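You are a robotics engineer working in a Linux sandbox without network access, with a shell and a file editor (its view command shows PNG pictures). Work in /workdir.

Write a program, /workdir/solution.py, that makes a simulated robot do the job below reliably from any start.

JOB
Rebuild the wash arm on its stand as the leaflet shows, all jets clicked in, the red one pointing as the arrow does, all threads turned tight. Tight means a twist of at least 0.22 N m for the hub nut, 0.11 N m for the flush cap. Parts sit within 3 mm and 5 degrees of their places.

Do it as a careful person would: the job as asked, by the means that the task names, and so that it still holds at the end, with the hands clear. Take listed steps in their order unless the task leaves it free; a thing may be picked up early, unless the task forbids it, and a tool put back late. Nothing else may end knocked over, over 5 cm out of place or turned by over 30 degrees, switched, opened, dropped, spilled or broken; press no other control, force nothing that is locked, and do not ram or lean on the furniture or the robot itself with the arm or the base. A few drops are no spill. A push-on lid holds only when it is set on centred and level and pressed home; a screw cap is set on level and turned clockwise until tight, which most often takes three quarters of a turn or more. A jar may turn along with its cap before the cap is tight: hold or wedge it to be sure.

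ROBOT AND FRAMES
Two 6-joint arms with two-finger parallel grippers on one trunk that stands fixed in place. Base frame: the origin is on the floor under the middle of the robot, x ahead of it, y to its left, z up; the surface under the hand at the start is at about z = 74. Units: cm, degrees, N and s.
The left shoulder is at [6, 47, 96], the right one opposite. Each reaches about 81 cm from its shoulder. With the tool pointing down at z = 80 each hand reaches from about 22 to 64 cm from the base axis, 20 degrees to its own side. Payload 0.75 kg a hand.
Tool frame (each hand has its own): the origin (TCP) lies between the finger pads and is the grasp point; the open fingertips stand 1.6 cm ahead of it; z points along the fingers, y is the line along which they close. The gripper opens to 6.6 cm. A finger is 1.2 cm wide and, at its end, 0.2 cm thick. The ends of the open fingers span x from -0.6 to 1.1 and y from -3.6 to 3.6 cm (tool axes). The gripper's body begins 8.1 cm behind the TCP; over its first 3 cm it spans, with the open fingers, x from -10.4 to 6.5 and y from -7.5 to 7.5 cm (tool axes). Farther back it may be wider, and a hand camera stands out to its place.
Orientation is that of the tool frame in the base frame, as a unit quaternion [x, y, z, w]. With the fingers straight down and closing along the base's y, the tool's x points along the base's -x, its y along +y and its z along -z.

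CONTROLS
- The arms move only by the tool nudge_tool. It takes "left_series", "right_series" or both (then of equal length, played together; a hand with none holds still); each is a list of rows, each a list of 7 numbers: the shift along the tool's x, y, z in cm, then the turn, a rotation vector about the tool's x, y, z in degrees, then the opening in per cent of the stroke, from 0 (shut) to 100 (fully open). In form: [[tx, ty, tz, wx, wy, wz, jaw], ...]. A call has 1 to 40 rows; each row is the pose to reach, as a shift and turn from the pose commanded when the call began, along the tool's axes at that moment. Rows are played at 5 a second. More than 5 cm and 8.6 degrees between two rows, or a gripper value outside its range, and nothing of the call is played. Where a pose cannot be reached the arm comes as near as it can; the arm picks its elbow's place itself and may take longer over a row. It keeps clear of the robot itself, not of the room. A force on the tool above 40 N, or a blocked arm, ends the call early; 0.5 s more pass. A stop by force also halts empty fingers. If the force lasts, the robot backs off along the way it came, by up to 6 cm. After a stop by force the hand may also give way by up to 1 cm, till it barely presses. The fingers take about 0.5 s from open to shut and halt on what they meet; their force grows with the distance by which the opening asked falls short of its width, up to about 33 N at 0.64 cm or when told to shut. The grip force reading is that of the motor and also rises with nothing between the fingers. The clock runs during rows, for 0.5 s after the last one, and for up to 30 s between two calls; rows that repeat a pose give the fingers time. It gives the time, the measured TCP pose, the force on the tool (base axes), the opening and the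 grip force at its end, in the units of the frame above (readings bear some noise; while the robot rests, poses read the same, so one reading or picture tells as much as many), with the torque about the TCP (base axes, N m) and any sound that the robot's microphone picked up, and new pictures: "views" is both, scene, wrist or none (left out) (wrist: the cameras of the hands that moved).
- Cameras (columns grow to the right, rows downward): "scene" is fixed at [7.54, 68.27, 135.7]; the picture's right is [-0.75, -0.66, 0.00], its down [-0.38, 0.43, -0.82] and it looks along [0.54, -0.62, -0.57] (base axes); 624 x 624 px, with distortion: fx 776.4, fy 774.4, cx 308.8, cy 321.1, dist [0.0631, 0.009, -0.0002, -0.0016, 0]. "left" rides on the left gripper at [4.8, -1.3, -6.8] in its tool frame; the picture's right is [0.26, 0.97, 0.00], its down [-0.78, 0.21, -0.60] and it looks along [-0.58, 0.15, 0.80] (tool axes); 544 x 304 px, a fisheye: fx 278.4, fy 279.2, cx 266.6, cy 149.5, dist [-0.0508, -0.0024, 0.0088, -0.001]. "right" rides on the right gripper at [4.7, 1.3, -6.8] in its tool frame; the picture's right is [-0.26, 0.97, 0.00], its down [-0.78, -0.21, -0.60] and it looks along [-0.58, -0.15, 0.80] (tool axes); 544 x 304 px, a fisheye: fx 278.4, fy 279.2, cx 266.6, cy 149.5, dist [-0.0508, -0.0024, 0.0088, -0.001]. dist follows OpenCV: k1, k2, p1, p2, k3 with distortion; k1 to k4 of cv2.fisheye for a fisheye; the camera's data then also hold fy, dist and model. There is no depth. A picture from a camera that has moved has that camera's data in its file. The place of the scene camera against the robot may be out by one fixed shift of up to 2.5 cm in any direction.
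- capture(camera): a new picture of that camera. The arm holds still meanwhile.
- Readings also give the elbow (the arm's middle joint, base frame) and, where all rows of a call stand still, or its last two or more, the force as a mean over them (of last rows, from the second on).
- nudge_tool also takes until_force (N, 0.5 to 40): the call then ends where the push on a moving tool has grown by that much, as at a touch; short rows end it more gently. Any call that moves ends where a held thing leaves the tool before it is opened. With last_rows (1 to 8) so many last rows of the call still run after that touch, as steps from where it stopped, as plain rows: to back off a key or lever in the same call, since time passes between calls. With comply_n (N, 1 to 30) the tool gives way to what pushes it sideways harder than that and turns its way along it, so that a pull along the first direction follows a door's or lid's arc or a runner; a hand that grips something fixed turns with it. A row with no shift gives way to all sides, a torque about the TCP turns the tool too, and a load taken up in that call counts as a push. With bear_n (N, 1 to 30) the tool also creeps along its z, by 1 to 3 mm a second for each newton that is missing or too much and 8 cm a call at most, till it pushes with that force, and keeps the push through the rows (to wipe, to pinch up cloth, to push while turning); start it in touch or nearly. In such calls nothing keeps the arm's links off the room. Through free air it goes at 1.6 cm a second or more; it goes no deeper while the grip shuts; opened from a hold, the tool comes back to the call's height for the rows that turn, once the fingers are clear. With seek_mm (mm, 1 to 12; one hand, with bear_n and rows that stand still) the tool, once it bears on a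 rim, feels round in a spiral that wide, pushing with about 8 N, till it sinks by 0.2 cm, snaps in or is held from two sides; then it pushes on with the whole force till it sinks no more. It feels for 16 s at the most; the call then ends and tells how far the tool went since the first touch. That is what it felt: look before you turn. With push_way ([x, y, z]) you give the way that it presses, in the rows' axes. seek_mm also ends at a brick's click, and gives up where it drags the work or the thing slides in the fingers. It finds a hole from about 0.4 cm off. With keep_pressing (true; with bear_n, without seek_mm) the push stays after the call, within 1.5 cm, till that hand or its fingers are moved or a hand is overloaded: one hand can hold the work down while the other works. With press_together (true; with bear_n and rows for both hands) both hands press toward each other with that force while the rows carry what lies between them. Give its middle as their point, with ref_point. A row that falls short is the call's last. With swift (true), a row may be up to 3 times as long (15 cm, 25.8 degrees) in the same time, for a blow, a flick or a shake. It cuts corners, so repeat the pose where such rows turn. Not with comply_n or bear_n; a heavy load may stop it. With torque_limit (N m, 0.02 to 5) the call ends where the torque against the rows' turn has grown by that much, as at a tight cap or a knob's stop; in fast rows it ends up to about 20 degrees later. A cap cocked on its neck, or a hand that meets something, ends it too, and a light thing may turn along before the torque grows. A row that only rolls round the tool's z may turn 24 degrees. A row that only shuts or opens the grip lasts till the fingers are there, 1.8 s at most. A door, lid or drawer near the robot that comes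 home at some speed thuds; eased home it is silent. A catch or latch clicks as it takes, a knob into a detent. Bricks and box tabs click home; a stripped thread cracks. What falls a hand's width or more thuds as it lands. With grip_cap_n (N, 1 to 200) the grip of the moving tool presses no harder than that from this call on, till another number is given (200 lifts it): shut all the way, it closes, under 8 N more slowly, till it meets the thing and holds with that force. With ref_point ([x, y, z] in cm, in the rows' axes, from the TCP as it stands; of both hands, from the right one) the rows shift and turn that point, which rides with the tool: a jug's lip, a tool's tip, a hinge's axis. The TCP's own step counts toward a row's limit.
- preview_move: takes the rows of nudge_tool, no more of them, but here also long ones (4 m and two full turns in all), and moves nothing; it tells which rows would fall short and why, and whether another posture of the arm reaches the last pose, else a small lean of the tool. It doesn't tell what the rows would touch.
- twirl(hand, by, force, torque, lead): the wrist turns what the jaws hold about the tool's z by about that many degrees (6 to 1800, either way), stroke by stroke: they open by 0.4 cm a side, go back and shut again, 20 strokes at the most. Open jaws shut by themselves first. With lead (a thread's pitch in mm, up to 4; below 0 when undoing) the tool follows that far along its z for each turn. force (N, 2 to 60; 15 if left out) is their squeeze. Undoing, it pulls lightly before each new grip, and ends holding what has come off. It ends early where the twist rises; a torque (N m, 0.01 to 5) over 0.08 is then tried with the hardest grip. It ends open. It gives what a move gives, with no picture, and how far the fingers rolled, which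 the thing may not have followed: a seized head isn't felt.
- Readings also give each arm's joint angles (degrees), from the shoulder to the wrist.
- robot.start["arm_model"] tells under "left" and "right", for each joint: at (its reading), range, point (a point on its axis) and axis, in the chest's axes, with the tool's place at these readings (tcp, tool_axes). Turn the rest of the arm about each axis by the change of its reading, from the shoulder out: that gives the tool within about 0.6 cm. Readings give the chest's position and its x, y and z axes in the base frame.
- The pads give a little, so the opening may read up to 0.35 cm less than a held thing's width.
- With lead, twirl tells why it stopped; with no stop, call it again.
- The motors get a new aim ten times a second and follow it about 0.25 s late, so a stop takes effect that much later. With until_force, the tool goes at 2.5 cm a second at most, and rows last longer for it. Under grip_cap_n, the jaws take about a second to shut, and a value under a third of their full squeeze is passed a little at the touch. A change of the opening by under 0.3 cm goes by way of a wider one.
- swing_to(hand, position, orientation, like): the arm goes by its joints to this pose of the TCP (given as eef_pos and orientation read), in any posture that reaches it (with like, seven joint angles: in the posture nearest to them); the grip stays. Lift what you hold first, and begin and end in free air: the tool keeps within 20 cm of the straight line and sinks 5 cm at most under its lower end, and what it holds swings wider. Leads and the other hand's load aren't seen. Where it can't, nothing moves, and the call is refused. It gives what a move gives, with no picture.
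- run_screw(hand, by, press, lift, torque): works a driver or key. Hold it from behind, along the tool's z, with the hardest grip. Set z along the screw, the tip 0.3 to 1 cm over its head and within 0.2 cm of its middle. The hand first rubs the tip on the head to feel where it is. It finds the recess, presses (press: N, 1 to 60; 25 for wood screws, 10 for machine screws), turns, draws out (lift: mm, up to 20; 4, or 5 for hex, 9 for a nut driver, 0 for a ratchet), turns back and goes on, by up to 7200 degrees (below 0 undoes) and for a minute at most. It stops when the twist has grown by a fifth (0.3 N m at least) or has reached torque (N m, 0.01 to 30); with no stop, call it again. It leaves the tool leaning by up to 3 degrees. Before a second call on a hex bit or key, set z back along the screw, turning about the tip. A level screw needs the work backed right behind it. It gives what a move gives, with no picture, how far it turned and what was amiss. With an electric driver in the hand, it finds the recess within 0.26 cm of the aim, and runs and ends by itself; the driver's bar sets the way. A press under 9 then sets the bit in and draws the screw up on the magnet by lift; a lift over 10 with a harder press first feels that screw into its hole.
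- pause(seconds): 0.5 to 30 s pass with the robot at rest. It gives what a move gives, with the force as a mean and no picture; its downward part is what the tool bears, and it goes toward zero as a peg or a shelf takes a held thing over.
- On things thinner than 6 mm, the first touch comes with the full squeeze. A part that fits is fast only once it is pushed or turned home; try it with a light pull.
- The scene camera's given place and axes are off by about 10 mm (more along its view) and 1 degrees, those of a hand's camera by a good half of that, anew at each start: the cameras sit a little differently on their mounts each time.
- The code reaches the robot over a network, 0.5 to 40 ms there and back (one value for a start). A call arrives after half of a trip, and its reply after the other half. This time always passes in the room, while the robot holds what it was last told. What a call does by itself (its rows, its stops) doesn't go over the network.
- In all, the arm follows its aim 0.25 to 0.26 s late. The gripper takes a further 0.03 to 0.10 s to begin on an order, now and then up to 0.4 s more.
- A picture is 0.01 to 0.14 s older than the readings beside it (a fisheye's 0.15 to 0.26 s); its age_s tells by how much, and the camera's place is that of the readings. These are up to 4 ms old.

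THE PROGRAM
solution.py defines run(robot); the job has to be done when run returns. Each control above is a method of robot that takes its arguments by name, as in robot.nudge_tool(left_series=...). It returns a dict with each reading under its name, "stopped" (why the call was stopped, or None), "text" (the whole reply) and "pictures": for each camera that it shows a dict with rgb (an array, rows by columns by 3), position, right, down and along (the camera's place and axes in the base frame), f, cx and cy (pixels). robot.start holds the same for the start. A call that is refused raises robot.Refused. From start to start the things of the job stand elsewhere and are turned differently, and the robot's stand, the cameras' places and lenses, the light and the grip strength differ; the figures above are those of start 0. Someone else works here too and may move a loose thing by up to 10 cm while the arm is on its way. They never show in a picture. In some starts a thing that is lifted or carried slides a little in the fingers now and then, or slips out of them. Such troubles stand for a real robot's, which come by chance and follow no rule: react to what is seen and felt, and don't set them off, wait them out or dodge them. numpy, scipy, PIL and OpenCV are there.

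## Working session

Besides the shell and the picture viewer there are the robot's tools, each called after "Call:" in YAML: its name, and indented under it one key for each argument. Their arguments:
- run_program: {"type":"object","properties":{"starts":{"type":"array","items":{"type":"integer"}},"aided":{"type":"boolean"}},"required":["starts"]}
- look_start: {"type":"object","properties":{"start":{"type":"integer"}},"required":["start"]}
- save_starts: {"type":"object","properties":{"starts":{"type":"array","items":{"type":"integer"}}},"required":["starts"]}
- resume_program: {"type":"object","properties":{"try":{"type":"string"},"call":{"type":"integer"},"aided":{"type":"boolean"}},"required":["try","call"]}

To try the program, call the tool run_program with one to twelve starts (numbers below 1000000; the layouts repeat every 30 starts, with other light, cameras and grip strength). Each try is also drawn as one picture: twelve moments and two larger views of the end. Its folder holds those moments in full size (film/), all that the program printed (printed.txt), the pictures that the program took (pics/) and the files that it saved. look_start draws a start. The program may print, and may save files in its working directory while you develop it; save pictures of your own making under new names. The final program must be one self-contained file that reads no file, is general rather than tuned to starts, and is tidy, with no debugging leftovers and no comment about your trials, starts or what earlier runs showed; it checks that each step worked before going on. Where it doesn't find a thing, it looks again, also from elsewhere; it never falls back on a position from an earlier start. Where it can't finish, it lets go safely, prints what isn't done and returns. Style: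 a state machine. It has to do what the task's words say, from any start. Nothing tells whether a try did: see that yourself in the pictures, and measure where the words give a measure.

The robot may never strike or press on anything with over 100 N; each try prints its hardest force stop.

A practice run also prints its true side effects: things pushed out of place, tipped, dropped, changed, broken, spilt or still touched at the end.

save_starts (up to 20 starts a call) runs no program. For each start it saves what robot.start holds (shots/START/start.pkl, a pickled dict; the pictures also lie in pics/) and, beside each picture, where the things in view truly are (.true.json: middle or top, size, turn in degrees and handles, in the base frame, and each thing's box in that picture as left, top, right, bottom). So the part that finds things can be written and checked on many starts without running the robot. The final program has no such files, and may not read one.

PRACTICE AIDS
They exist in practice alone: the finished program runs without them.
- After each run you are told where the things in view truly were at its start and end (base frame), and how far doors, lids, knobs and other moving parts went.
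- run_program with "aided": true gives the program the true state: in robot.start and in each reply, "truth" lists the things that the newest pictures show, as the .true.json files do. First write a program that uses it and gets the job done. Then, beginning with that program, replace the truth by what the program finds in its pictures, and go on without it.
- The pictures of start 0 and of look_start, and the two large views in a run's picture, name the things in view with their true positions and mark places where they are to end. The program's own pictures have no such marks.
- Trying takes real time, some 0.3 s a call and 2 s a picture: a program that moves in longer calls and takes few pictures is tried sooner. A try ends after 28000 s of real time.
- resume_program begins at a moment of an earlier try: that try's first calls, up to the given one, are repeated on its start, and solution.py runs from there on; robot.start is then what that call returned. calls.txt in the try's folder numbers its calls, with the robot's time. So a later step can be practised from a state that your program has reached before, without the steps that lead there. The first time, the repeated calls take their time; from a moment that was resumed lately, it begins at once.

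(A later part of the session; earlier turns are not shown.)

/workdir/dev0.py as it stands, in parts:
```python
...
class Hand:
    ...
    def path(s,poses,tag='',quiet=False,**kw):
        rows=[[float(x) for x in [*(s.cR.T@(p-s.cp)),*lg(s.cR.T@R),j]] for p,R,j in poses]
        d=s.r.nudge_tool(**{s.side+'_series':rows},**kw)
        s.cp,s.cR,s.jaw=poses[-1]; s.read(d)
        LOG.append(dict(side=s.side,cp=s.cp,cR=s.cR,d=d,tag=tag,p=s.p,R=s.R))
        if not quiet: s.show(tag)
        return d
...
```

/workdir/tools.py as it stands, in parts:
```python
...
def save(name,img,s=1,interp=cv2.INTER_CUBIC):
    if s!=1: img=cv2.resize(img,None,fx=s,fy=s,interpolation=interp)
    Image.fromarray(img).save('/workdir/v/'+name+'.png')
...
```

Call:
run_program:
  starts: [342,343,347,352,330,332,333,337,339,349,354,358]

```text
start 342: the program ran to its end; ended at 1510 s after 835 calls; force stops 0; side effects: none; picture: runs/043_start342/film.png
truly, at the start (base frame, cm): service stand middle [41.7, 0.5, 78.7], turned 1.0 degrees; bearing bush middle [29.7, 13.7, 75.5], turned -148.0 degrees; wash arm middle [71.9, 26.4, 76.5], turned 10.0 degrees; thrust washer middle [42.5, 27.7, 75.0], turned -94.0 degrees; hub nut middle [39.8, 34.1, 75.0], turned 176.0 degrees; flush cap middle [64.4, -37.1, 75.3], turned 84.0 degrees; flush cap middle [61.9, -20.5, 75.1], turned 102.0 degrees; spray jet middle [43.5, -26.3, 75.4], turned -25.0 degrees; spray jet middle [48.4, -21.7, 75.4], turned -177.0 degrees; spray jet middle [38.7, -32.0, 75.4], turned 40.0 degrees; spray jet middle [50.6, -25.2, 75.4], turned 178.0 degrees; spray jet middle [47.6, -49.1, 75.4], turned 102.0 degrees; drive jet middle [38.2, -42.8, 75.4], turned -14.0 degrees; jet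 board middle [52.0, -36.0, 74.9], turned -90.0 degrees; wash arm leaflet middle [78.5, -9.3, 87.3], turned -88.0 degrees
truly, at the end (base frame, cm): service stand middle [38.4, -14.1, 78.7], turned 4.0 degrees; bearing bush middle [38.4, -14.1, 78.9], turned -165.0 degrees; wash arm middle [38.3, -14.0, 80.0], turned 4.0 degrees; thrust washer middle [38.4, -14.1, 81.5], turned -13.0 degrees; hub nut middle [38.4, -14.1, 82.9], turned 66.0 degrees; flush cap middle [52.6, -13.0, 81.2], turned -162.0 degrees; flush cap middle [24.1, -15.0, 81.3], turned -171.0 degrees; spray jet middle [27.9, -14.8, 80.7], turned 10.0 degrees; spray jet middle [42.8, -13.7, 80.7], turned -168.0 degrees; spray jet middle [30.9, -14.6, 80.7], turned 73.0 degrees; spray jet middle [45.8, -13.5, 80.7], turned 145.0 degrees; spray jet middle [33.9, -14.4, 80.7], turned 138.0 degrees; drive jet middle [48.9, -13.7, 80.6], turned 5.0 degrees; jet board middle [52.0, -36.0, 74.9], turned -90.0 degrees; arm board middle [59.5, 25.9, 74.7], turned -90.0 degrees
The wash arm is rebuilt.

start 343: the program ran to its end; ended at 1879 s after 1005 calls; force stops 0; side effects: none; picture: runs/043_start343/film.png
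truly, at the start (base frame, cm): service stand middle [56.0, 5.0, 78.7], turned -57.0 degrees; bearing bush middle [39.4, 33.5, 76.1], turned -56.0 degrees; wash arm middle [71.4, 26.8, 76.8], turned 19.0 degrees; thrust washer middle [63.0, 36.6, 75.2], turned 26.0 degrees; hub nut middle [48.7, 36.7, 75.8], turned -106.0 degrees; flush cap middle [43.7, -14.8, 75.1], turned 27.0 degrees; flush cap middle [54.6, -16.0, 75.1], turned -82.0 degrees; spray jet middle [66.7, -33.2, 75.4], turned 24.0 degrees; spray jet middle [38.0, -3.6, 75.4], turned -161.0 degrees; spray jet middle [37.1, -9.2, 75.4], turned -86.0 degrees; spray jet middle [51.0, -29.2, 76.2], turned 113.0 degrees; spray jet middle [43.6, -0.3, 75.4], turned -153.0 degrees; jet board middle [52.0, -31.0, 74.9], turned -90.0 degrees
truly, at the end (base frame, cm): service stand middle [40.5, 0.0, 78.7], turned -58.0 degrees; bearing bush middle [40.5, -0.1, 78.9], turned -105.0 degrees; wash arm middle [40.5, -0.1, 80.0], turned -59.0 degrees; thrust washer middle [40.5, -0.1, 81.5], turned 154.0 degrees; hub nut middle [40.5, 0.0, 82.9], turned 96.0 degrees; flush cap middle [33.1, 12.1, 81.3], turned 36.0 degrees; flush cap middle [47.9, -12.3, 81.2], turned -74.0 degrees; spray jet middle [42.8, -4.0, 80.7], turned 59.0 degrees; spray jet middle [44.4, -6.5, 80.7], turned 74.0 degrees; spray jet middle [36.6, 6.3, 80.7], turned -76.0 degrees; spray jet middle [38.2, 3.7, 80.7], turned 136.0 degrees; spray jet middle [35.1, 8.9, 80.7], turned 39.0 degrees; drive jet middle [45.6, -9.3, 80.6], turned -57.0 degrees; jet board middle [52.0, -31.0, 74.9], turned -90.0 degrees; arm board middle [56.9, 29.4, 74.7], turned -88.0 degrees
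bearing bush, pick: the spray jet isn't where it was
The wash arm is rebuilt.

start 347: the program ran to its end; ended at 1421 s after 773 calls; force stops 0; side effects: none; picture: runs/043_start347/film.png
truly, at the start (base frame, cm): service stand middle [49.1, -3.7, 78.7], turned -80.0 degrees; bearing bush middle [62.1, -9.3, 75.5], turned -164.0 degrees; wash arm middle [43.8, 13.8, 76.8], turned 2.0 degrees; thrust washer middle [44.0, 24.4, 75.2], turned -161.0 degrees; hub nut middle [68.3, 19.8, 75.8], turned -114.0 degrees; flush cap middle [36.8, -23.2, 75.1], turned 135.0 degrees; flush cap middle [64.9, -18.8, 75.1], turned 11.0 degrees; spray jet middle [58.7, -18.6, 75.4], turned 57.0 degrees; spray jet middle [44.6, -46.9, 76.4], turned -35.0 degrees; spray jet middle [60.5, -30.1, 75.4], turned -16.0 degrees; spray jet middle [42.1, -31.2, 74.9], turned -161.0 degrees; spray jet middle [65.5, -40.4, 75.4], turned -27.0 degrees; drive jet middle [60.5, -36.5, 76.2], turned -42.0 degrees; jet board middle [51.7, -41.6, 74.9], turned -90.0 degrees; wash arm leaflet middle [81.4, -19.0, 87.3], turned -87.0 degrees; arm board middle [57.0, 19.0, 74.7], turned -90.0 degrees
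truly, at the end (base frame, cm): service stand middle [30.9, -3.5, 78.7], turned -74.0 degrees; wash arm middle [30.9, -3.6, 80.0], turned 105.0 degrees; thrust washer middle [30.9, -3.5, 81.5], turned 163.0 degrees; hub nut middle [30.9, -3.5, 82.9], turned 101.0 degrees; flush cap middle [34.7, -17.3, 81.3], turned -161.0 degrees; flush cap middle [27.1, 10.2, 81.3], turned 75.0 degrees; spray jet middle [32.9, -10.8, 80.7], turned 82.0 degrees; spray jet middle [28.9, 3.7, 80.7], turned 28.0 degrees; spray jet middle [33.7, -13.7, 80.7], turned -18.0 degrees; spray jet middle [29.7, 0.8, 80.7], turned 74.0 degrees; spray jet middle [32.1, -7.9, 80.7], turned 20.0 degrees; drive jet middle [28.6, 6.7, 80.6], turned 107.0 degrees; jet board middle [51.7, -41.4, 74.9], turned -91.0 degrees; folded teal t-shirt middle [47.4, 77.6, 76.9], turned -89.0 degrees; folded teal t-shirt middle [49.1, 78.1, 74.9], turned -91.0 degrees; arm board middle [57.0, 19.0, 74.7], turned -90.0 degrees
The wash arm is rebuilt.

start 352: the program ran to its end; ended at 1866 s after 1044 calls; force stops 0; side effects: none; picture: runs/043_start352/film.png
truly, at the start (base frame, cm): service stand middle [55.3, -9.1, 78.7], turned 43.0 degrees; bearing bush middle [67.0, 27.8, 76.3], turned -146.0 degrees; wash arm middle [64.7, 16.8, 77.1], turned -3.0 degrees; thrust washer middle [41.8, 28.6, 75.2], turned -32.0 degrees; hub nut middle [65.3, 33.6, 75.6], turned -71.0 degrees; flush cap middle [71.6, -38.3, 75.1], turned -122.0 degrees; flush cap middle [30.9, -24.1, 75.1], turned 43.0 degrees; spray jet middle [53.7, -43.8, 76.2], turned -55.0 degrees; spray jet middle [48.2, -46.2, 75.4], turned -60.0 degrees; spray jet middle [41.3, -23.6, 75.4], turned -65.0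 degrees; spray jet middle [39.8, -27.6, 75.4], turned -120.0 degrees; spray jet middle [41.1, -18.6, 75.4], turned 70.0 degrees; drive jet middle [44.8, -21.4, 74.7], turned 46.0 degrees; jet board middle [52.0, -36.0, 74.9], turned -90.0 degrees; arm board middle [57.5, 23.5, 74.7], turned -88.0 degrees
truly, at the end (base frame, cm): service stand middle [38.8, 0.7, 78.7], turned 49.0 degrees; bearing bush middle [38.8, 0.6, 78.9], turned -132.0 degrees; wash arm middle [38.7, 0.6, 80.0], turned -131.0 degrees; thrust washer middle [38.8, 0.7, 81.5], turned -68.0 degrees; hub nut middle [38.8, 0.7, 82.9], turned 14.0 degrees; flush cap middle [29.4, -10.2, 81.2], turned 98.0 degrees; flush cap middle [48.1, 11.4, 81.3], turned -109.0 degrees; spray jet middle [35.8, -2.8, 80.7], turned -4.0 degrees; spray jet middle [33.8, -5.1, 80.7], turned -6.0 degrees; spray jet middle [43.7, 6.2, 80.7], turned -177.0 degrees; spray jet middle [41.7, 4.0, 80.7], turned -82.0 degrees; spray jet middle [45.6, 8.5, 80.7], turned 13.0 degrees; drive jet middle [31.5, -7.1, 80.6], turned -130.0 degrees; jet board middle [52.0, -36.0, 74.9], turned -90.0 degrees; arm board middle [57.5, 23.5, 74.7], turned -88.0 degrees
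bearing bush, drag: the right arm was stopped: out of reach
bearing bush, recover: the right arm was stopped: out of reach
bearing bush, recover: the right arm was stopped: out of reach
bearing bush, recover: the right arm was stopped: out of reach
wash arm, lower: the wash arm sticks on the spindle
The wash arm is rebuilt.

start 330: the program ran to its end; ended at 1764 s after 995 calls; force stops 0; side effects: none; picture: runs/043_start330/film.png
truly, at the start (base frame, cm): service stand middle [51.3, -6.2, 78.7], turned -89.0 degrees; bearing bush middle [63.8, 39.1, 76.0], turned -30.0 degrees; wash arm middle [57.5, 24.0, 77.1], turned 0.0 degrees; thrust washer middle [43.8, 36.6, 75.2], turned 54.0 degrees; hub nut middle [52.6, 39.4, 75.5], turned -23.0 degrees; flush cap middle [62.2, -23.3, 75.9], turned 132.0 degrees; flush cap middle [39.1, -8.2, 75.1], turned -34.0 degrees; spray jet middle [51.4, -22.3, 76.2], turned -136.0 degrees; spray jet middle [58.7, 0.8, 75.4], turned 151.0 degrees; spray jet middle [52.6, -30.8, 76.2], turned -141.0 degrees; spray jet middle [60.0, -35.8, 76.2], turned 38.0 degrees; spray jet middle [41.1, 2.9, 75.4], turned 17.0 degrees; drive jet middle [37.3, -1.5, 75.4], turned -27.0 degrees; jet board middle [52.0, -31.0, 74.9], turned -90.0 degrees; arm board middle [57.6, 29.0, 74.7], turned -90.0 degrees
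truly, at the end (base frame, cm): service stand middle [29.1, -3.3, 78.7], turned -84.0 degrees; wash arm middle [29.2, -3.4, 80.0], turned -84.0 degrees; thrust washer middle [29.1, -3.3, 81.5], turned -5.0 degrees; hub nut middle [29.1, -3.3, 82.9], turned 141.0 degrees; flush cap middle [27.6, 10.8, 81.3], turned 161.0 degrees; flush cap middle [30.7, -17.6, 81.2], turned -57.0 degrees; spray jet middle [28.7, 1.0, 80.7], turned -104.0 degrees; spray jet middle [28.0, 7.0, 80.7], turned -62.0 degrees; spray jet middle [29.7, -7.9, 80.7], turned -93.0 degrees; spray jet middle [30.0, -10.9, 80.7], turned 37.0 degrees; spray jet middle [28.3, 4.0, 80.7], turned -170.0 degrees; drive jet middle [29.9, -13.9, 80.6], turned -82.0 degrees; jet board middle [52.0, -31.0, 74.9], turned -90.0 degrees; arm board middle [57.6, 29.0, 74.7], turned -90.0 degrees
spray jet, pick: the spray jet isn't where it was
The wash arm is rebuilt.

start 332: the program ran to its end; ended at 1563 s after 914 calls; force stops 0; side effects: none; picture: runs/043_start332/film.png
truly, at the start (base frame, cm): service stand middle [50.9, -4.8, 78.7], turned 41.0 degrees; bearing bush middle [35.3, 0.1, 75.5], turned -165.0 degrees; wash arm middle [58.4, 19.6, 76.9], turned -19.0 degrees; thrust washer middle [42.2, 22.1, 75.2], turned 8.0 degrees; hub nut middle [39.8, 33.9, 75.0], turned -60.0 degrees; flush cap middle [65.2, -45.1, 75.1], turned 3.0 degrees; flush cap middle [62.4, -18.8, 75.1], turned 53.0 degrees; spray jet middle [38.1, -33.3, 75.4], turned 60.0 degrees; spray jet middle [48.4, -55.2, 75.4], turned 1.0 degrees; spray jet middle [48.4, -28.3, 75.4], turned -165.0 degrees; spray jet middle [62.5, -23.4, 75.4], turned -29.0 degrees; spray jet middle [41.9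, -19.4, 75.4], turned -112.0 degrees; drive jet middle [42.5, -26.6, 75.4], turned 68.0 degrees; arm board middle [57.0, 19.0, 74.7], turned -90.0 degrees; jet board middle [52.0, -41.0, 74.9], turned -90.0 degrees
truly, at the end (base frame, cm): service stand middle [35.4, -2.8, 78.7], turned 45.0 degrees; bearing bush middle [35.4, -2.8, 78.9], turned -140.0 degrees; wash arm middle [35.4, -2.8, 80.0], turned -135.0 degrees; thrust washer middle [35.5, -2.8, 81.5], turned -26.0 degrees; hub nut middle [35.4, -2.8, 82.9], turned -134.0 degrees; flush cap middle [25.3, -13.0, 81.2], turned -49.0 degrees; flush cap middle [45.5, 7.3, 81.3], turned 97.0 degrees; spray jet middle [38.5, 0.4, 80.7], turned 96.0 degrees; spray jet middle [32.2, -6.0, 80.7], turned 64.0 degrees; spray jet middle [40.7, 2.5, 80.7], turned -136.0 degrees; spray jet middle [30.1, -8.1, 80.7], turned 4.0 degrees; spray jet middle [42.8, 4.6, 80.7], turned -114.0 degrees; drive jet middle [27.7, -10.0, 80.6], turned -133.0 degrees; jet board middle [52.0, -41.0, 74.9], turned -90.0 degrees; folded teal t-shirt middle [47.3, 77.6, 76.9], turned -89.0 degrees; folded teal t-shirt middle [49.0, 78.1, 74.9], turned -91.0 degrees
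wash arm, check: the wash arm doesn't sit
The wash arm is rebuilt.

start 333: the program ran to its end; ended at 1320 s after 726 calls; force stops 0; side effects: none; picture: runs/043_start333/film.png
truly, at the start (base frame, cm): service stand middle [40.7, -5.2, 78.7], turned 119.0 degrees; bearing bush middle [45.7, 20.5, 76.0], turned -148.0 degrees; wash arm middle [66.8, 23.3, 77.0], turned -178.0 degrees; thrust washer middle [50.3, 32.1, 75.2], turned 22.0 degrees; hub nut middle [62.0, 31.8, 75.8], turned 91.0 degrees; flush cap middle [55.1, -24.8, 75.9], turned -179.0 degrees; flush cap middle [47.9, -46.7, 75.1], turned 61.0 degrees; spray jet middle [53.9, 3.2, 75.4], turned 39.0 degrees; spray jet middle [53.1, -8.4, 75.4], turned -154.0 degrees; spray jet middle [55.1, -33.0, 76.2], turned -62.0 degrees; spray jet middle [68.9, -31.0, 75.4], turned -12.0 degrees; spray jet middle [53.2, -13.6, 75.4], turned 46.0 degrees; drive jet middle [35.4, -31.9, 75.4], turned 175.0 degrees; jet board middle [52.0, -31.0, 74.9], turned -90.0 degrees; arm board middle [56.2, 30.6, 74.7], turned -89.0 degrees; wash arm leaflet middle [77.8, -6.1, 87.3], turned -96.0 degrees
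truly, at the end (base frame, cm): service stand middle [34.1, -0.8, 78.7], turned 117.0 degrees; wash arm middle [34.2, -0.8, 80.0], turned 117.0 degrees; thrust washer middle [34.1, -0.8, 81.5], turned -21.0 degrees; hub nut middle [34.1, -0.8, 82.9], turned 7.0 degrees; flush cap middle [27.7, 11.9, 81.2], turned 129.0 degrees; flush cap middle [40.7, -13.6, 81.3], turned -87.0 degrees; spray jet middle [32.2, 3.2, 80.7], turned 21.0 degrees; spray jet middle [36.2, -4.8, 80.7], turned -124.0 degrees; spray jet middle [38.9, -10.2, 80.7], turned -31.0 degrees; spray jet middle [30.8, 5.9, 80.7], turned 13.0 degrees; spray jet middle [37.6, -7.5, 80.7], turned 75.0 degrees; drive jet middle [29.8, 8.7, 80.6], turned 117.0 degrees; jet board middle [52.0, -31.0, 74.9], turned -90.0 degrees; arm board middle [56.2, 30.6, 74.7], turned -89.0 degrees
The wash arm is rebuilt.

start 337: the program ran to its end; ended at 1675 s after 946 calls; force stops 0; side effects: none; picture: runs/043_start337/film.png
truly, at the start (base frame, cm): service stand middle [46.0, -8.2, 78.7], turned -108.0 degrees; bearing bush middle [36.1, 36.6, 75.5], turned -171.0 degrees; wash arm middle [61.5, 10.7, 76.2], turned 82.0 degrees; thrust washer middle [48.3, 35.5, 75.2], turned 112.0 degrees; hub nut middle [37.1, 43.6, 75.0], turned -77.0 degrees; flush cap middle [62.9, -9.5, 75.1], turned -62.0 degrees; flush cap middle [38.8, -43.0, 75.1], turned 36.0 degrees; spray jet middle [59.1, -17.8, 75.4], turned 110.0 degrees; spray jet middle [43.0, -36.3, 76.2], turned -145.0 degrees; spray jet middle [36.9, -27.4, 74.8], turned 101.0 degrees; spray jet middle [44.0, -46.2, 75.4], turned 134.0 degrees; spray jet middle [61.5, -38.9, 76.2], turned -103.0 degrees; drive jet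 middle [64.8, -19.3, 75.4], turned 70.0 degrees; jet board middle [52.0, -31.0, 74.9], turned -90.0 degrees; arm board middle [57.0, 29.0, 74.7], turned -90.0 degrees
truly, at the end (base frame, cm): service stand middle [30.1, -4.1, 78.7], turned -100.0 degrees; wash arm middle [30.1, -4.2, 80.0], turned 80.0 degrees; flush cap middle [32.5, 9.9, 81.3], turned -143.0 degrees; flush cap middle [27.8, -18.3, 81.3], turned 105.0 degrees; spray jet middle [30.9, 0.3, 80.7], turned 143.0 degrees; spray jet middle [28.9, -11.6, 80.7], turned -97.0 degrees; spray jet middle [31.4, 3.2, 80.7], turned 167.0 degrees; spray jet middle [28.4, -14.5, 80.7], turned -172.0 degrees; spray jet middle [29.4, -8.6, 80.7], turned -61.0 degrees; drive jet middle [32.3, 6.1, 80.6], turned 80.0 degrees; jet board middle [52.0, -31.0, 74.9], turned -90.0 degrees; arm board middle [57.0, 29.0, 74.7], turned -90.0 degrees
The wash arm is rebuilt.

start 339: the program ran to its end; ended at 1564 s after 877 calls; force stops 0; side effects: none; picture: runs/043_start339/film.png
truly, at the start (base frame, cm): service stand middle [44.1, -9.2, 78.7], turned -34.0 degrees; bearing bush middle [62.5, 21.2, 76.3], turned 111.0 degrees; wash arm middle [39.4, 28.7, 76.5], turned -45.0 degrees; thrust washer middle [68.8, 25.2, 75.2], turned 58.0 degrees; hub nut middle [56.9, 34.5, 75.0], turned -142.0 degrees; flush cap middle [35.3, -24.1, 75.1], turned 1.0 degrees; flush cap middle [50.0, -43.6, 75.9], turned -151.0 degrees; spray jet middle [50.0, -26.4, 75.4], turned 49.0 degrees; spray jet middle [52.1, -54.2, 74.8], turned -4.0 degrees; spray jet middle [62.6, -21.4, 75.4], turned -89.0 degrees; spray jet middle [39.5, -32.3, 75.4], turned 116.0 degrees; spray jet middle [44.5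, -54.5, 75.4], turned 51.0 degrees; drive jet middle [68.4, -38.4, 75.4], turned 122.0 degrees; jet board middle [52.0, -41.0, 74.9], turned -90.0 degrees; arm board middle [54.8, 19.3, 74.7], turned -90.0 degrees
truly, at the end (base frame, cm): service stand middle [35.9, -0.9, 78.7], turned -33.0 degrees; bearing bush middle [35.9, -0.9, 78.9], turned 61.0 degrees; wash arm middle [36.0, -0.9, 80.0], turned -34.0 degrees; thrust washer middle [35.9, -0.9, 81.5], turned 41.0 degrees; hub nut middle [35.9, -0.9, 82.9], turned -65.0 degrees; flush cap middle [24.1, 7.0, 81.3], turned -65.0 degrees; flush cap middle [47.9, -8.9, 81.3], turned 153.0 degrees; spray jet middle [27.3, 4.9, 80.7], turned 93.0 degrees; spray jet middle [42.2, -5.1, 80.7], turned 95.0 degrees; spray jet middle [32.3, 1.6, 80.7], turned -122.0 degrees; spray jet middle [29.8, 3.3, 80.7], turned 172.0 degrees; spray jet middle [39.7, -3.4, 80.7], turned 134.0 degrees; drive jet middle [44.5, -7.1, 80.6], turned -34.0 degrees; jet board middle [52.0, -41.0, 74.9], turned -90.0 degrees; folded teal t-shirt middle [47.4, 77.6, 76.9], turned -89.0 degrees; folded teal t-shirt middle [49.1, 78.1, 74.9], turned -91.0 degrees
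The wash arm is rebuilt.

start 349: the program ran to its end; ended at 1744 s after 987 calls; force stops 0; side effects: none; picture: runs/043_start349/film.png
truly, at the start (base frame, cm): service stand middle [58.7, -11.4, 78.7], turned -16.0 degrees; bearing bush middle [48.2, 9.2, 75.5], turned -134.0 degrees; wash arm middle [53.9, 22.8, 76.9], turned 153.0 degrees; thrust washer middle [47.1, 37.5, 74.4], turned -54.0 degrees; hub nut middle [76.1, 28.1, 75.8], turned -148.0 degrees; flush cap middle [68.5, -34.7, 75.6], turned 26.0 degrees; flush cap middle [33.2, -47.9, 75.1], turned -125.0 degrees; spray jet middle [50.0, -25.3, 75.4], turned -74.0 degrees; spray jet middle [56.1, -51.4, 75.5], turned -83.0 degrees; spray jet middle [62.5, -22.5, 75.4], turned -19.0 degrees; spray jet middle [40.8, -18.5, 75.4], turned -117.0 degrees; spray jet middle [57.9, -51.1, 74.8], turned -174.0 degrees; drive jet middle [61.5, -45.5, 75.4], turned 92.0 degrees; jet board middle [57.0, -36.0, 74.9], turned -90.0 degrees; arm board middle [62.2, 23.5, 74.7], turned -91.0 degrees
truly, at the end (base frame, cm): service stand middle [39.7, -8.1, 78.7], turned -24.0 degrees; bearing bush middle [39.7, -8.1, 78.9], turned -177.0 degrees; wash arm middle [39.7, -8.1, 80.0], turned 156.0 degrees; thrust washer middle [39.7, -8.1, 81.5], turned -33.0 degrees; hub nut middle [39.7, -8.1, 82.9], turned -59.0 degrees; flush cap middle [26.6, -2.4, 81.2], turned 132.0 degrees; flush cap middle [52.8, -13.9, 81.3], turned 80.0 degrees; spray jet middle [49.4, -12.3, 80.7], turned -94.0 degrees; spray jet middle [43.9, -9.9, 80.7], turned -63.0 degrees; spray jet middle [35.6, -6.3, 80.7], turned -13.0 degrees; spray jet middle [46.6, -11.1, 80.7], turned -97.0 degrees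; spray jet middle [32.9, -5.1, 80.7], turned -58.0 degrees; drive jet middle [30.3, -3.5, 80.6], turned 156.0 degrees; jet board middle [57.0, -35.9, 74.9], turned -90.0 degrees
flush cap, screw: the right arm was stopped: stopped in row 3 (right hand): the held thing left the tool; the commanded pose is now the measured one
The wash arm is rebuilt.

start 354: the program ran to its end; ended at 1537 s after 863 calls; force stops 0; side effects: none; picture: runs/043_start354/film.png
truly, at the start (base frame, cm): service stand middle [50.7, -2.4, 78.7], turned -164.0 degrees; bearing bush middle [39.8, 35.1, 76.0], turned -25.0 degrees; wash arm middle [53.8, 27.3, 77.0], turned -2.0 degrees; thrust washer middle [59.9, 44.3, 74.4], turned 15.0 degrees; hub nut middle [38.9, 14.5, 75.0], turned -165.0 degrees; flush cap middle [34.1, -19.3, 75.1], turned -31.0 degrees; flush cap middle [49.3, -44.2, 75.1], turned 12.0 degrees; spray jet middle [35.5, -34.0, 75.4], turned -76.0 degrees; spray jet middle [40.8, -15.7, 75.4], turned 7.0 degrees; spray jet middle [60.4, -40.8, 75.4], turned -106.0 degrees; spray jet middle [35.8, -30.5, 75.4], turned -61.0 degrees; spray jet middle [50.4, -39.6, 76.2], turned -99.0 degrees; drive jet middle [64.2, -39.5, 75.4], turned 92.0 degrees; jet board middle [52.0, -31.0, 74.9], turned -90.0 degrees
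truly, at the end (base frame, cm): service stand middle [38.3, 8.6, 78.7], turned -160.0 degrees; wash arm middle [38.4, 8.6, 80.0], turned 20.0 degrees; thrust washer middle [38.2, 8.6, 81.5], turned -32.0 degrees; hub nut middle [38.3, 8.6, 82.9], turned 124.0 degrees; flush cap middle [25.0, 3.7, 81.3], turned -82.0 degrees; flush cap middle [51.8, 13.6, 81.3], turned 75.0 degrees; spray jet middle [34.2, 7.1, 80.7], turned 8.0 degrees; spray jet middle [28.5, 5.0, 80.7], turned 30.0 degrees; spray jet middle [45.4, 11.2, 80.7], turned -169.0 degrees; spray jet middle [31.3, 6.0, 80.7], turned -100.0 degrees; spray jet middle [42.6, 10.2, 80.7], turned 104.0 degrees; drive jet middle [48.4, 11.9, 80.6], turned 19.0 degrees; jet board middle [52.0, -31.0, 74.9], turned -90.0 degrees; arm board middle [57.1, 28.4, 74.7], turned -92.0 degrees
The wash arm is rebuilt.

start 358: the program ran to its end; ended at 1674 s after 931 calls; force stops 0; side effects: none; picture: runs/043_start358/film.png
truly, at the start (base frame, cm): service stand middle [58.4, -5.8, 78.7], turned -74.0 degrees; bearing bush middle [53.9, 32.5, 76.3], turned 125.0 degrees; wash arm middle [49.7, 16.4, 75.7], turned 0.0 degrees; thrust washer middle [45.3, 37.7, 74.9], turned -13.0 degrees; hub nut middle [43.4, 28.3, 75.8], turned -68.0 degrees; flush cap middle [39.5, 2.4, 75.1], turned -154.0 degrees; flush cap middle [34.6, -18.8, 75.1], turned -115.0 degrees; spray jet middle [38.2, -5.1, 75.4], turned 131.0 degrees; spray jet middle [39.9, -41.9, 75.4], turned -96.0 degrees; spray jet middle [38.7, -25.0, 75.4], turned -149.0 degrees; spray jet middle [47.6, -30.3, 75.6], turned 82.0 degrees; spray jet middle [46.9, -41.7, 75.4], turned 151.0 degrees; drive jet middle [68.6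, -37.4, 74.7], turned -152.0 degrees; jet board middle [52.0, -31.0, 74.9], turned -90.0 degrees; arm board middle [58.5, 29.0, 74.7], turned -85.0 degrees
truly, at the end (base frame, cm): service stand middle [35.1, -0.5, 78.7], turned -73.0 degrees; wash arm middle [35.2, -0.5, 80.0], turned 107.0 degrees; thrust washer middle [35.2, -0.5, 81.5], turned -89.0 degrees; hub nut middle [35.1, -0.5, 82.9], turned -37.0 degrees; flush cap middle [31.0, 13.1, 81.2], turned 166.0 degrees; flush cap middle [39.4, -14.2, 81.3], turned 19.0 degrees; spray jet middle [33.9, 3.8, 80.7], turned -71.0 degrees; spray jet middle [36.5, -4.8, 80.7], turned -51.0 degrees; spray jet middle [37.4, -7.7, 80.7], turned -179.0 degrees; spray jet middle [33.0, 6.6, 80.7], turned -81.0 degrees; spray jet middle [38.3, -10.6, 80.7], turned 126.0 degrees; drive jet middle [32.5, 9.6, 80.6], turned 108.0 degrees; jet board middle [52.0, -31.0, 74.9], turned -90.0 degrees; arm board middle [58.5, 29.0, 74.7], turned -85.0 degrees
spray jet, pick: the spray jet isn't where it was
The wash arm is rebuilt.
```

```bash
cd /workdir; ls runs/043_start337 runs/043_start337/film; ls runs/043_start337/pics | tail -5; cmp solution.py main.py && echo same
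```

```text
runs/043_start337:
calls.txt
film
film.png
pics
printed.txt
solution.py

runs/043_start337/film:
00_0s.png
01_44s.png
02_96s.png
03_169s.png
04_239s.png
05_384s.png
06_538s.png
07_850s.png
08_999s.png
09_1171s.png
10_1458s.png
11_1675s.png
992_right.png
995_right.json
995_right.png
999_left.json
999_left.png
same
```

View /workdir/runs/043_start337/film.png

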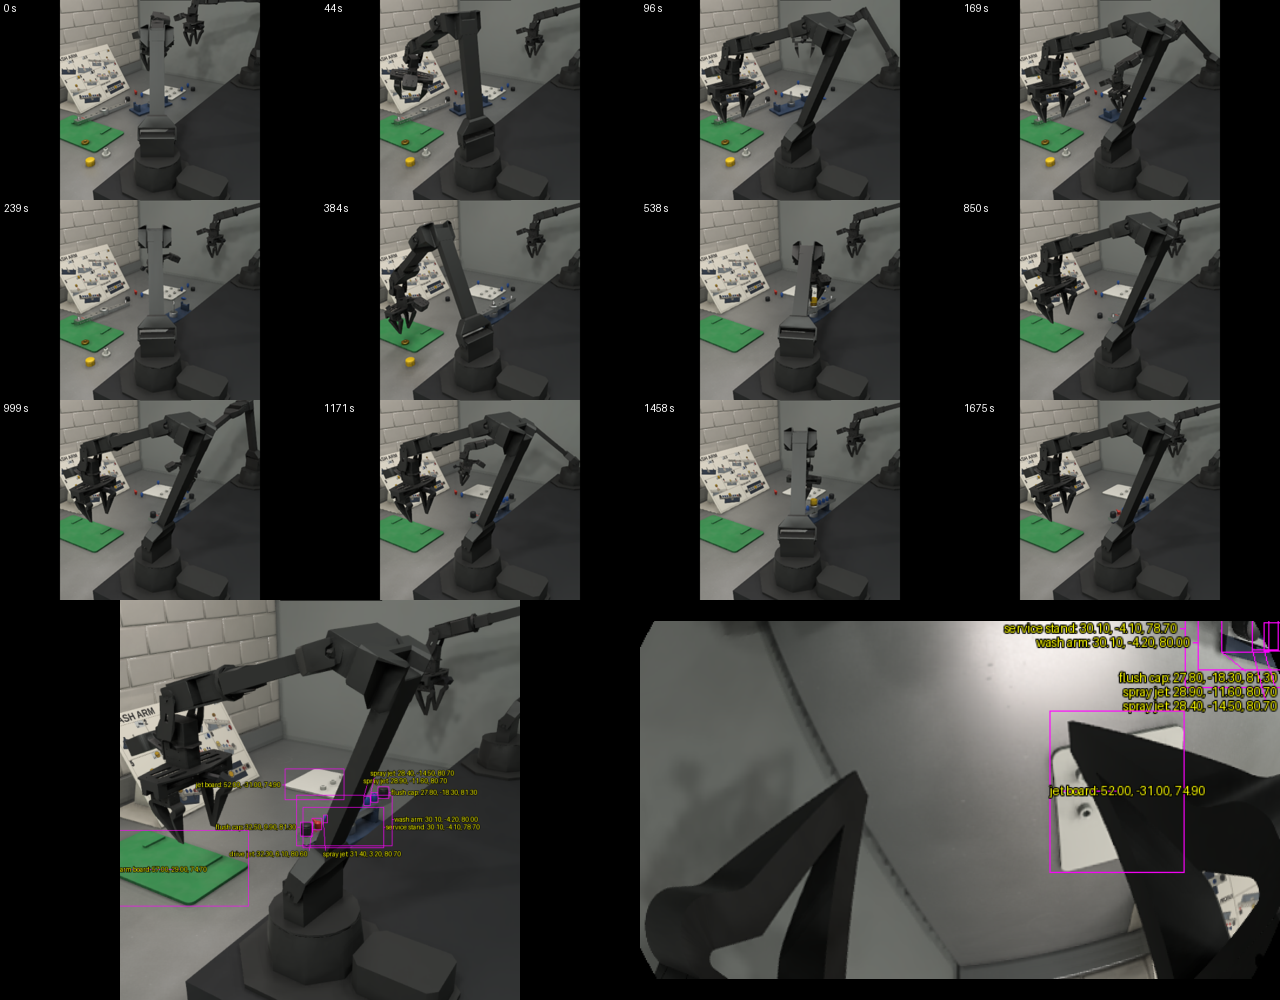

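```bash
cd /workdir; cat > t71.py <<'E'
import glob,os,sys
from PIL import Image,ImageDraw
def last(r,n):
    P=sorted(glob.glob(r+'/pics/*_left.png')+glob.glob(r+'/pics/*_right.png'),key=lambda p:int(os.path.basename(p).split('_')[0]))
    return P[-n:]
P=last('runs/043_start337',6)
W=Image.new('RGB',(544*3,304*2))
for k,p in enumerate(P): W.paste(Image.open(p).convert('RGB'),(544*(k%3),304*(k//3)))
W.save('v/end337.png')
R=sorted(glob.glob('runs/043_start*'))
W=Image.new('RGB',(544*3,304*4))
for k,r in enumerate(R):
    im=Image.open(last(r,6)[4]).convert('RGB'); ImageDraw.Draw(im).text((5,5),r[-3:],fill='red'); W.paste(im,(544*(k%3),304*(k//3)))
W.save('v/end043.png')
E
python3 t71.py; for r in runs/043_start*; do echo $r $(grep -c -i "pop\b" $r/calls.txt) $(grep -c -i crack $r/calls.txt) $(grep -c -i thud $r/calls.txt) $(grep -c -i click $r/calls.txt); done; tail -5 runs/043_start337/calls.txt | cut -c1-400
```

```text
runs/043_start330 0 0 0 0
runs/043_start332 0 0 0 0
runs/043_start333 0 0 0 0
runs/043_start337 0 0 0 0
runs/043_start339 0 0 0 0
runs/043_start342 0 0 0 0
runs/043_start343 0 0 0 0
runs/043_start347 0 0 0 0
runs/043_start349 0 0 0 0
runs/043_start352 0 0 0 0
runs/043_start354 0 0 0 0
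runs/043_start358 0 0 0 0
942 1660.2 s capture
943 1663.6 s nudge_tool
944 1664.6 s pause
945 1664.6 s capture
946 1674.8 s nudge_tool
```

View /workdir/v/end337.png

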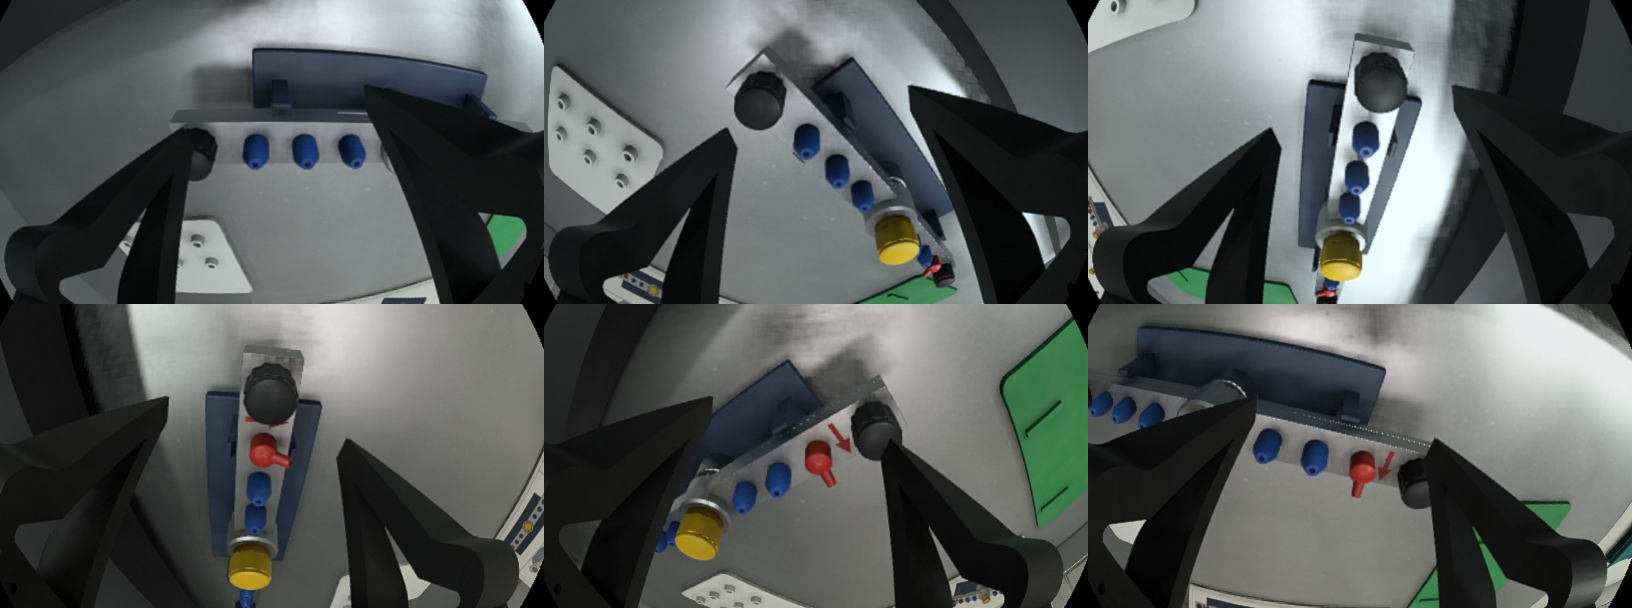

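View /workdir/v/end043.png

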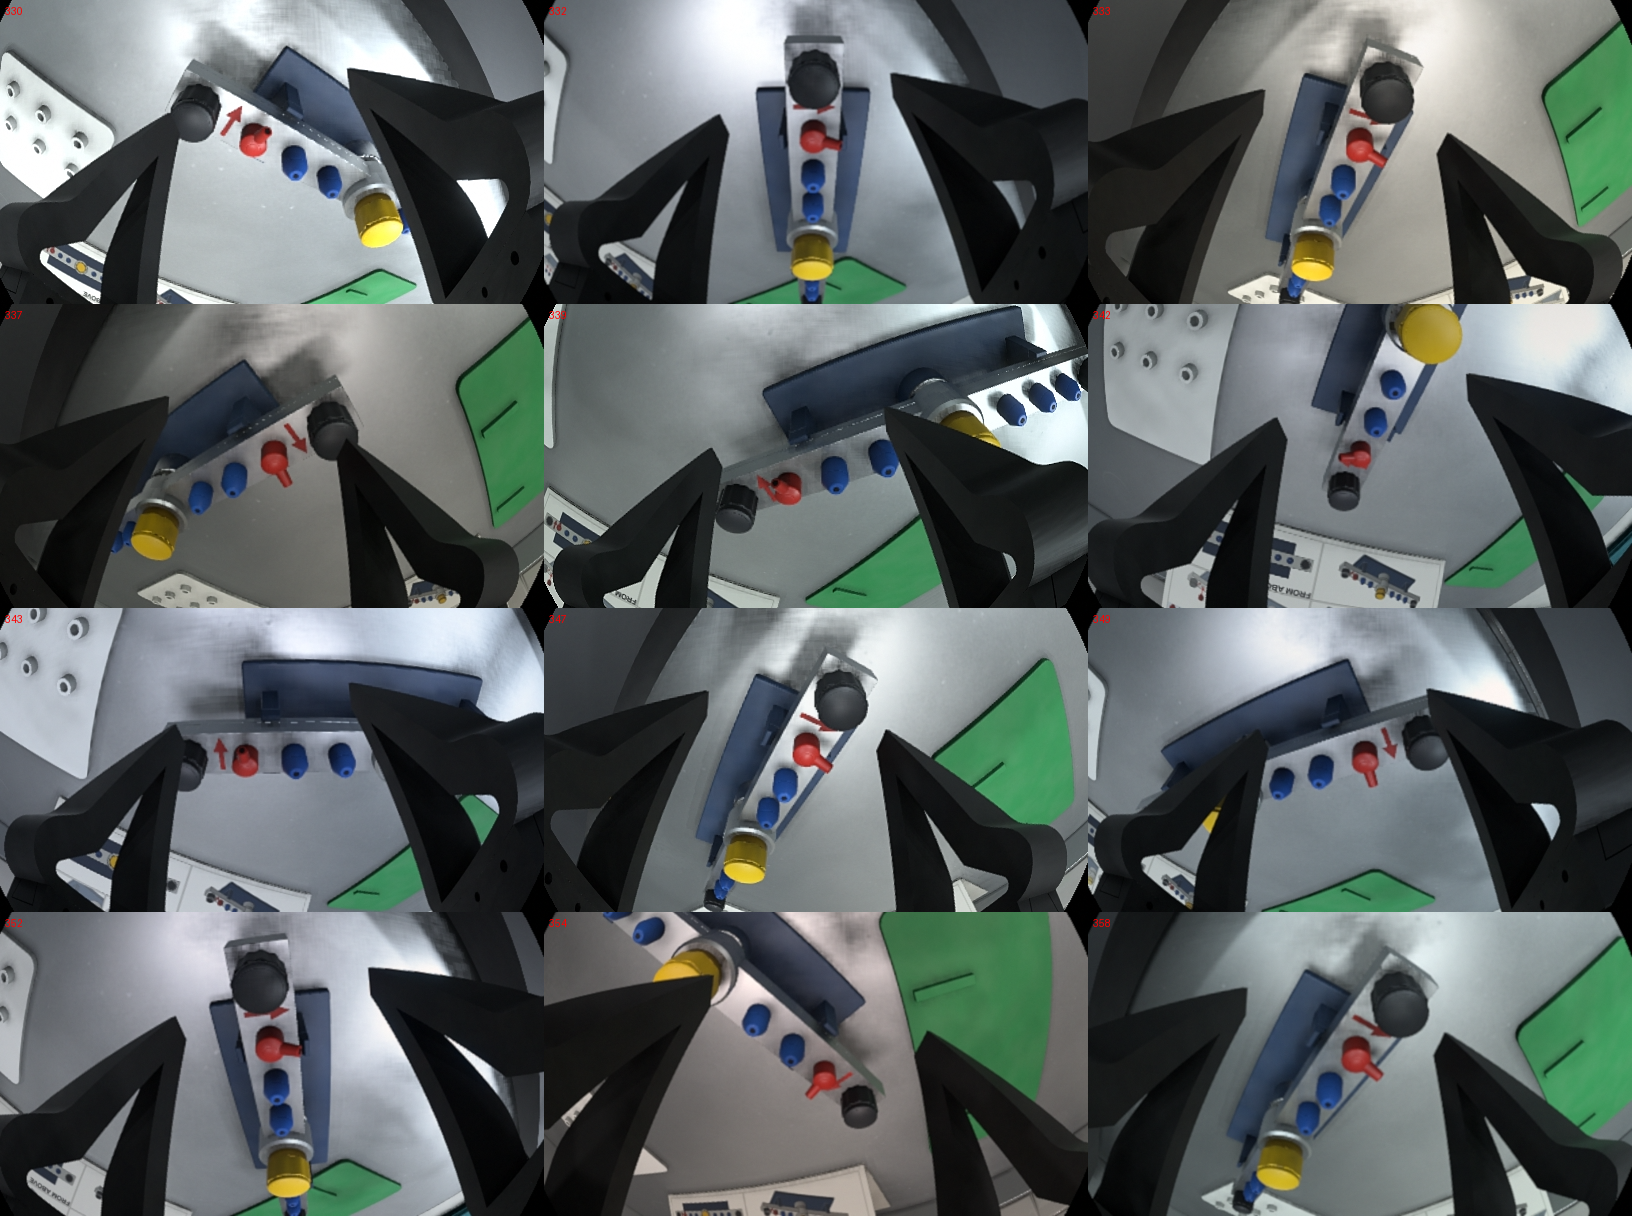

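```bash
cd /workdir; cat runs/043_start352/printed.txt; cat runs/043_start349/printed.txt; grep -n -i -E "open\(|import |debug|todo|start [0-9]|trial|earlier run|\.save|imwrite|truth|pickle" solution.py; grep -n "#" solution.py | cut -c1-170; cat t66.py; cat sh3.py
```

```text
bearing bush, drag: the right arm was stopped: out of reach
bearing bush, recover: the right arm was stopped: out of reach
bearing bush, recover: the right arm was stopped: out of reach
bearing bush, recover: the right arm was stopped: out of reach
wash arm, lower: the wash arm sticks on the spindle
The wash arm is rebuilt.
flush cap, screw: the right arm was stopped: stopped in row 3 (right hand): the held thing left the tool; the commanded pose is now the measured one
The wash arm is rebuilt.
7:import itertools
8:import math
9:from collections import Counter, namedtuple
11:import cv2
12:import numpy as np
13:from scipy import ndimage
14:from scipy.linalg import block_diag
15:from scipy.spatial import cKDTree
16:from scipy.spatial.transform import Rotation
18:# ---------------------------------------------------------------- geometry
99:# ---------------------------------------------------------------- arm model
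104:JOINT_LOW = np.array([-170.0, -95.0, 22.0, -100.0, 16.0, -168.0])      # the range that plans keep to
106:COMMAND_LOW = np.array([-174.0, -103.0, 17.0, -174.0, -104.0, -174.0])  # the range that commands keep to
108:STIFFNESS = np.array([43.0, 265.0, 227.0, 10.0, 37.0, 10.0])    # N m per radian
109:REST_OFFSET = np.array([0.0, -0.9, 0.0, 0.0, -0.4, 0.0])        # command less reading, mid-friction
116:# An arm's errors: joint zeros, joint flex, place of the shoulder, place of the camera.
178:# ---------------------------------------------------------------- fingers and pictures
181:# Sections of a finger: distance behind the tip, from x, to x, from y, to y (beyond half the opening).
245:# A colour's direction in the plane of (red - green, green - blue), and the strengths between which it sets in.
326:# ---------------------------------------------------------------- arm control
545:# ---------------------------------------------------------------- shapes of the things
714:HALO = Kind("halo", None, tube(0, 1.56, 2.2, -0.1 * Z))    # round a held cap, its edge would be taken for the stud's
741:# ---------------------------------------------------------------- fitting shapes to pictures
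743:# How far a thing may be from where it is thought to be: shifts along, and turns about, three axes.
756:        self.missed = []    # the tool's axes in grasps that failed
954:# ---------------------------------------------------------------- first calibration
1064:# ---------------------------------------------------------------- finding things
1349:# ---------------------------------------------------------------- planning
1351:# A part's place in the stand's frame: the height of its underside there, and where it first meets its guide.
1362:# How a thing is gripped: heights on its axis, best first; how far the fingertips pass that point; its radius
1363:# there; how far the hand may lean from its axis while fitting it; and the tilt from which it rights itself.
1370:JETS = {JET: 2.85, DRIVE_JET: 2.42}     # the height of each one's crown
1372:NEAREST_SEAT = 21.5             # nearer than this x the hand meets the trunk
1373:RISKY = 1000.0                  # the cost of a pose that serves only where there is no other
1374:LEAFLET, WALL = 66.0, -58.0     # the hand is best kept short of this x and of this y
1375:PLATE = (11.0, 4.5)             # half the length and width of the stand's foot
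1376:ON_BOARD = 0.2                  # nearer than this to a board, the stand may be resting on it
1378:# A thread's pitch, and the twist to which it is tightened: the job's figure, plus friction and a margin.
1382:# The gripper's body and the camera's housing, as boxes in the tool's frame.
1387:# lean is the angle between the fingers and the thing's axis; held is the thing's pose in the tool's frame.
1749:# ---------------------------------------------------------------- the job
1751:# Poses of the left hand's survey, mirrored for the right: x, y, z, yaw, pitch, roll and the opening.
1752:# The last two, with the fingers half shut, serve the calibration.
1757:SEARCH_SHIFTS = np.array([(0, 0, 0, 0), (-4, 4, 0, -25), (-1, -4, 1, -12)])     # of x, y, z and yaw, search by search
1760:BORNE_OUT = 0.35    # the support from which a fit is believed
1761:FREE_TWIST = 0.13   # up to this the wrist's friction alone shows as a twist
1762:PICTURE_TOP = 1.6   # of what begins beyond this x of the tool, the camera sees too little
1764:# How far a held part may be from where it is thought to be: along the pads, across them and upward, and its turns.
1769:# Where a part that doesn't enter is tried next: away from the arm's shoulder, and to the side.
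1783:        self.barred = np.zeros((0, 3))      # places at which setting a part down has failed
1808:    # ---- what is known
1842:    # ---- looking
1932:    # ---- handling
2017:    # ---- states: finding things and deciding
2203:    # ---- states: moving things
2281:    # ---- states: fitting a part
2465:    # ---- states: ending and setbacks
# tool poses (as read) at each picture
import sys
from t56 import *
np.set_printoptions(precision=1,suppress=True,linewidth=200)
A={s:FA(s) for s in SIGN}
for it in load(sys.argv[1]):
    if int(sys.argv[2])<=it[0]<=int(sys.argv[3]) and it[1] in SIGN:
        v=view(A,it); t=v.tool; a=A[it[1]]
        print(it[0],it[1],t.p,'r%.1f lean %.0f roll %.0f'%(a.distance(t.p),lean_of(t),math.degrees(math.asin(t.R[2,1]))),'q',backward(it[1],t))
import sys,glob,cv2,os
from tools import grid,save
d=glob.glob(f'runs/{sys.argv[1]}')[-1]
lo,hi=int(sys.argv[2]),int(sys.argv[3]); step=int(sys.argv[4]) if len(sys.argv)>4 else 1
T={int(l.split()[0]):l.split()[1] for l in open(d+'/calls.txt')}
fs=sorted([(int(os.path.basename(f).split('_')[0]),f) for f in glob.glob(d+'/pics/*.png')])
fs=[(n,f) for n,f in fs if lo<=n<=hi][::step][:20]
s=float(sys.argv[5]) if len(sys.argv)>5 else .58
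ims=[]
for n,f in fs:
    im=cv2.imread(f)[...,::-1].copy(); im=cv2.resize(im,None,fx=s,fy=s,interpolation=cv2.INTER_AREA)
    cv2.putText(im,f"{n} {os.path.basename(f)[-9:-4]} {T.get(n-1,'')}s",(3,14),0,.5,(255,255,0),1); ims.append(im)
save('a',grid(ims,int(1300//(544*s))))
```

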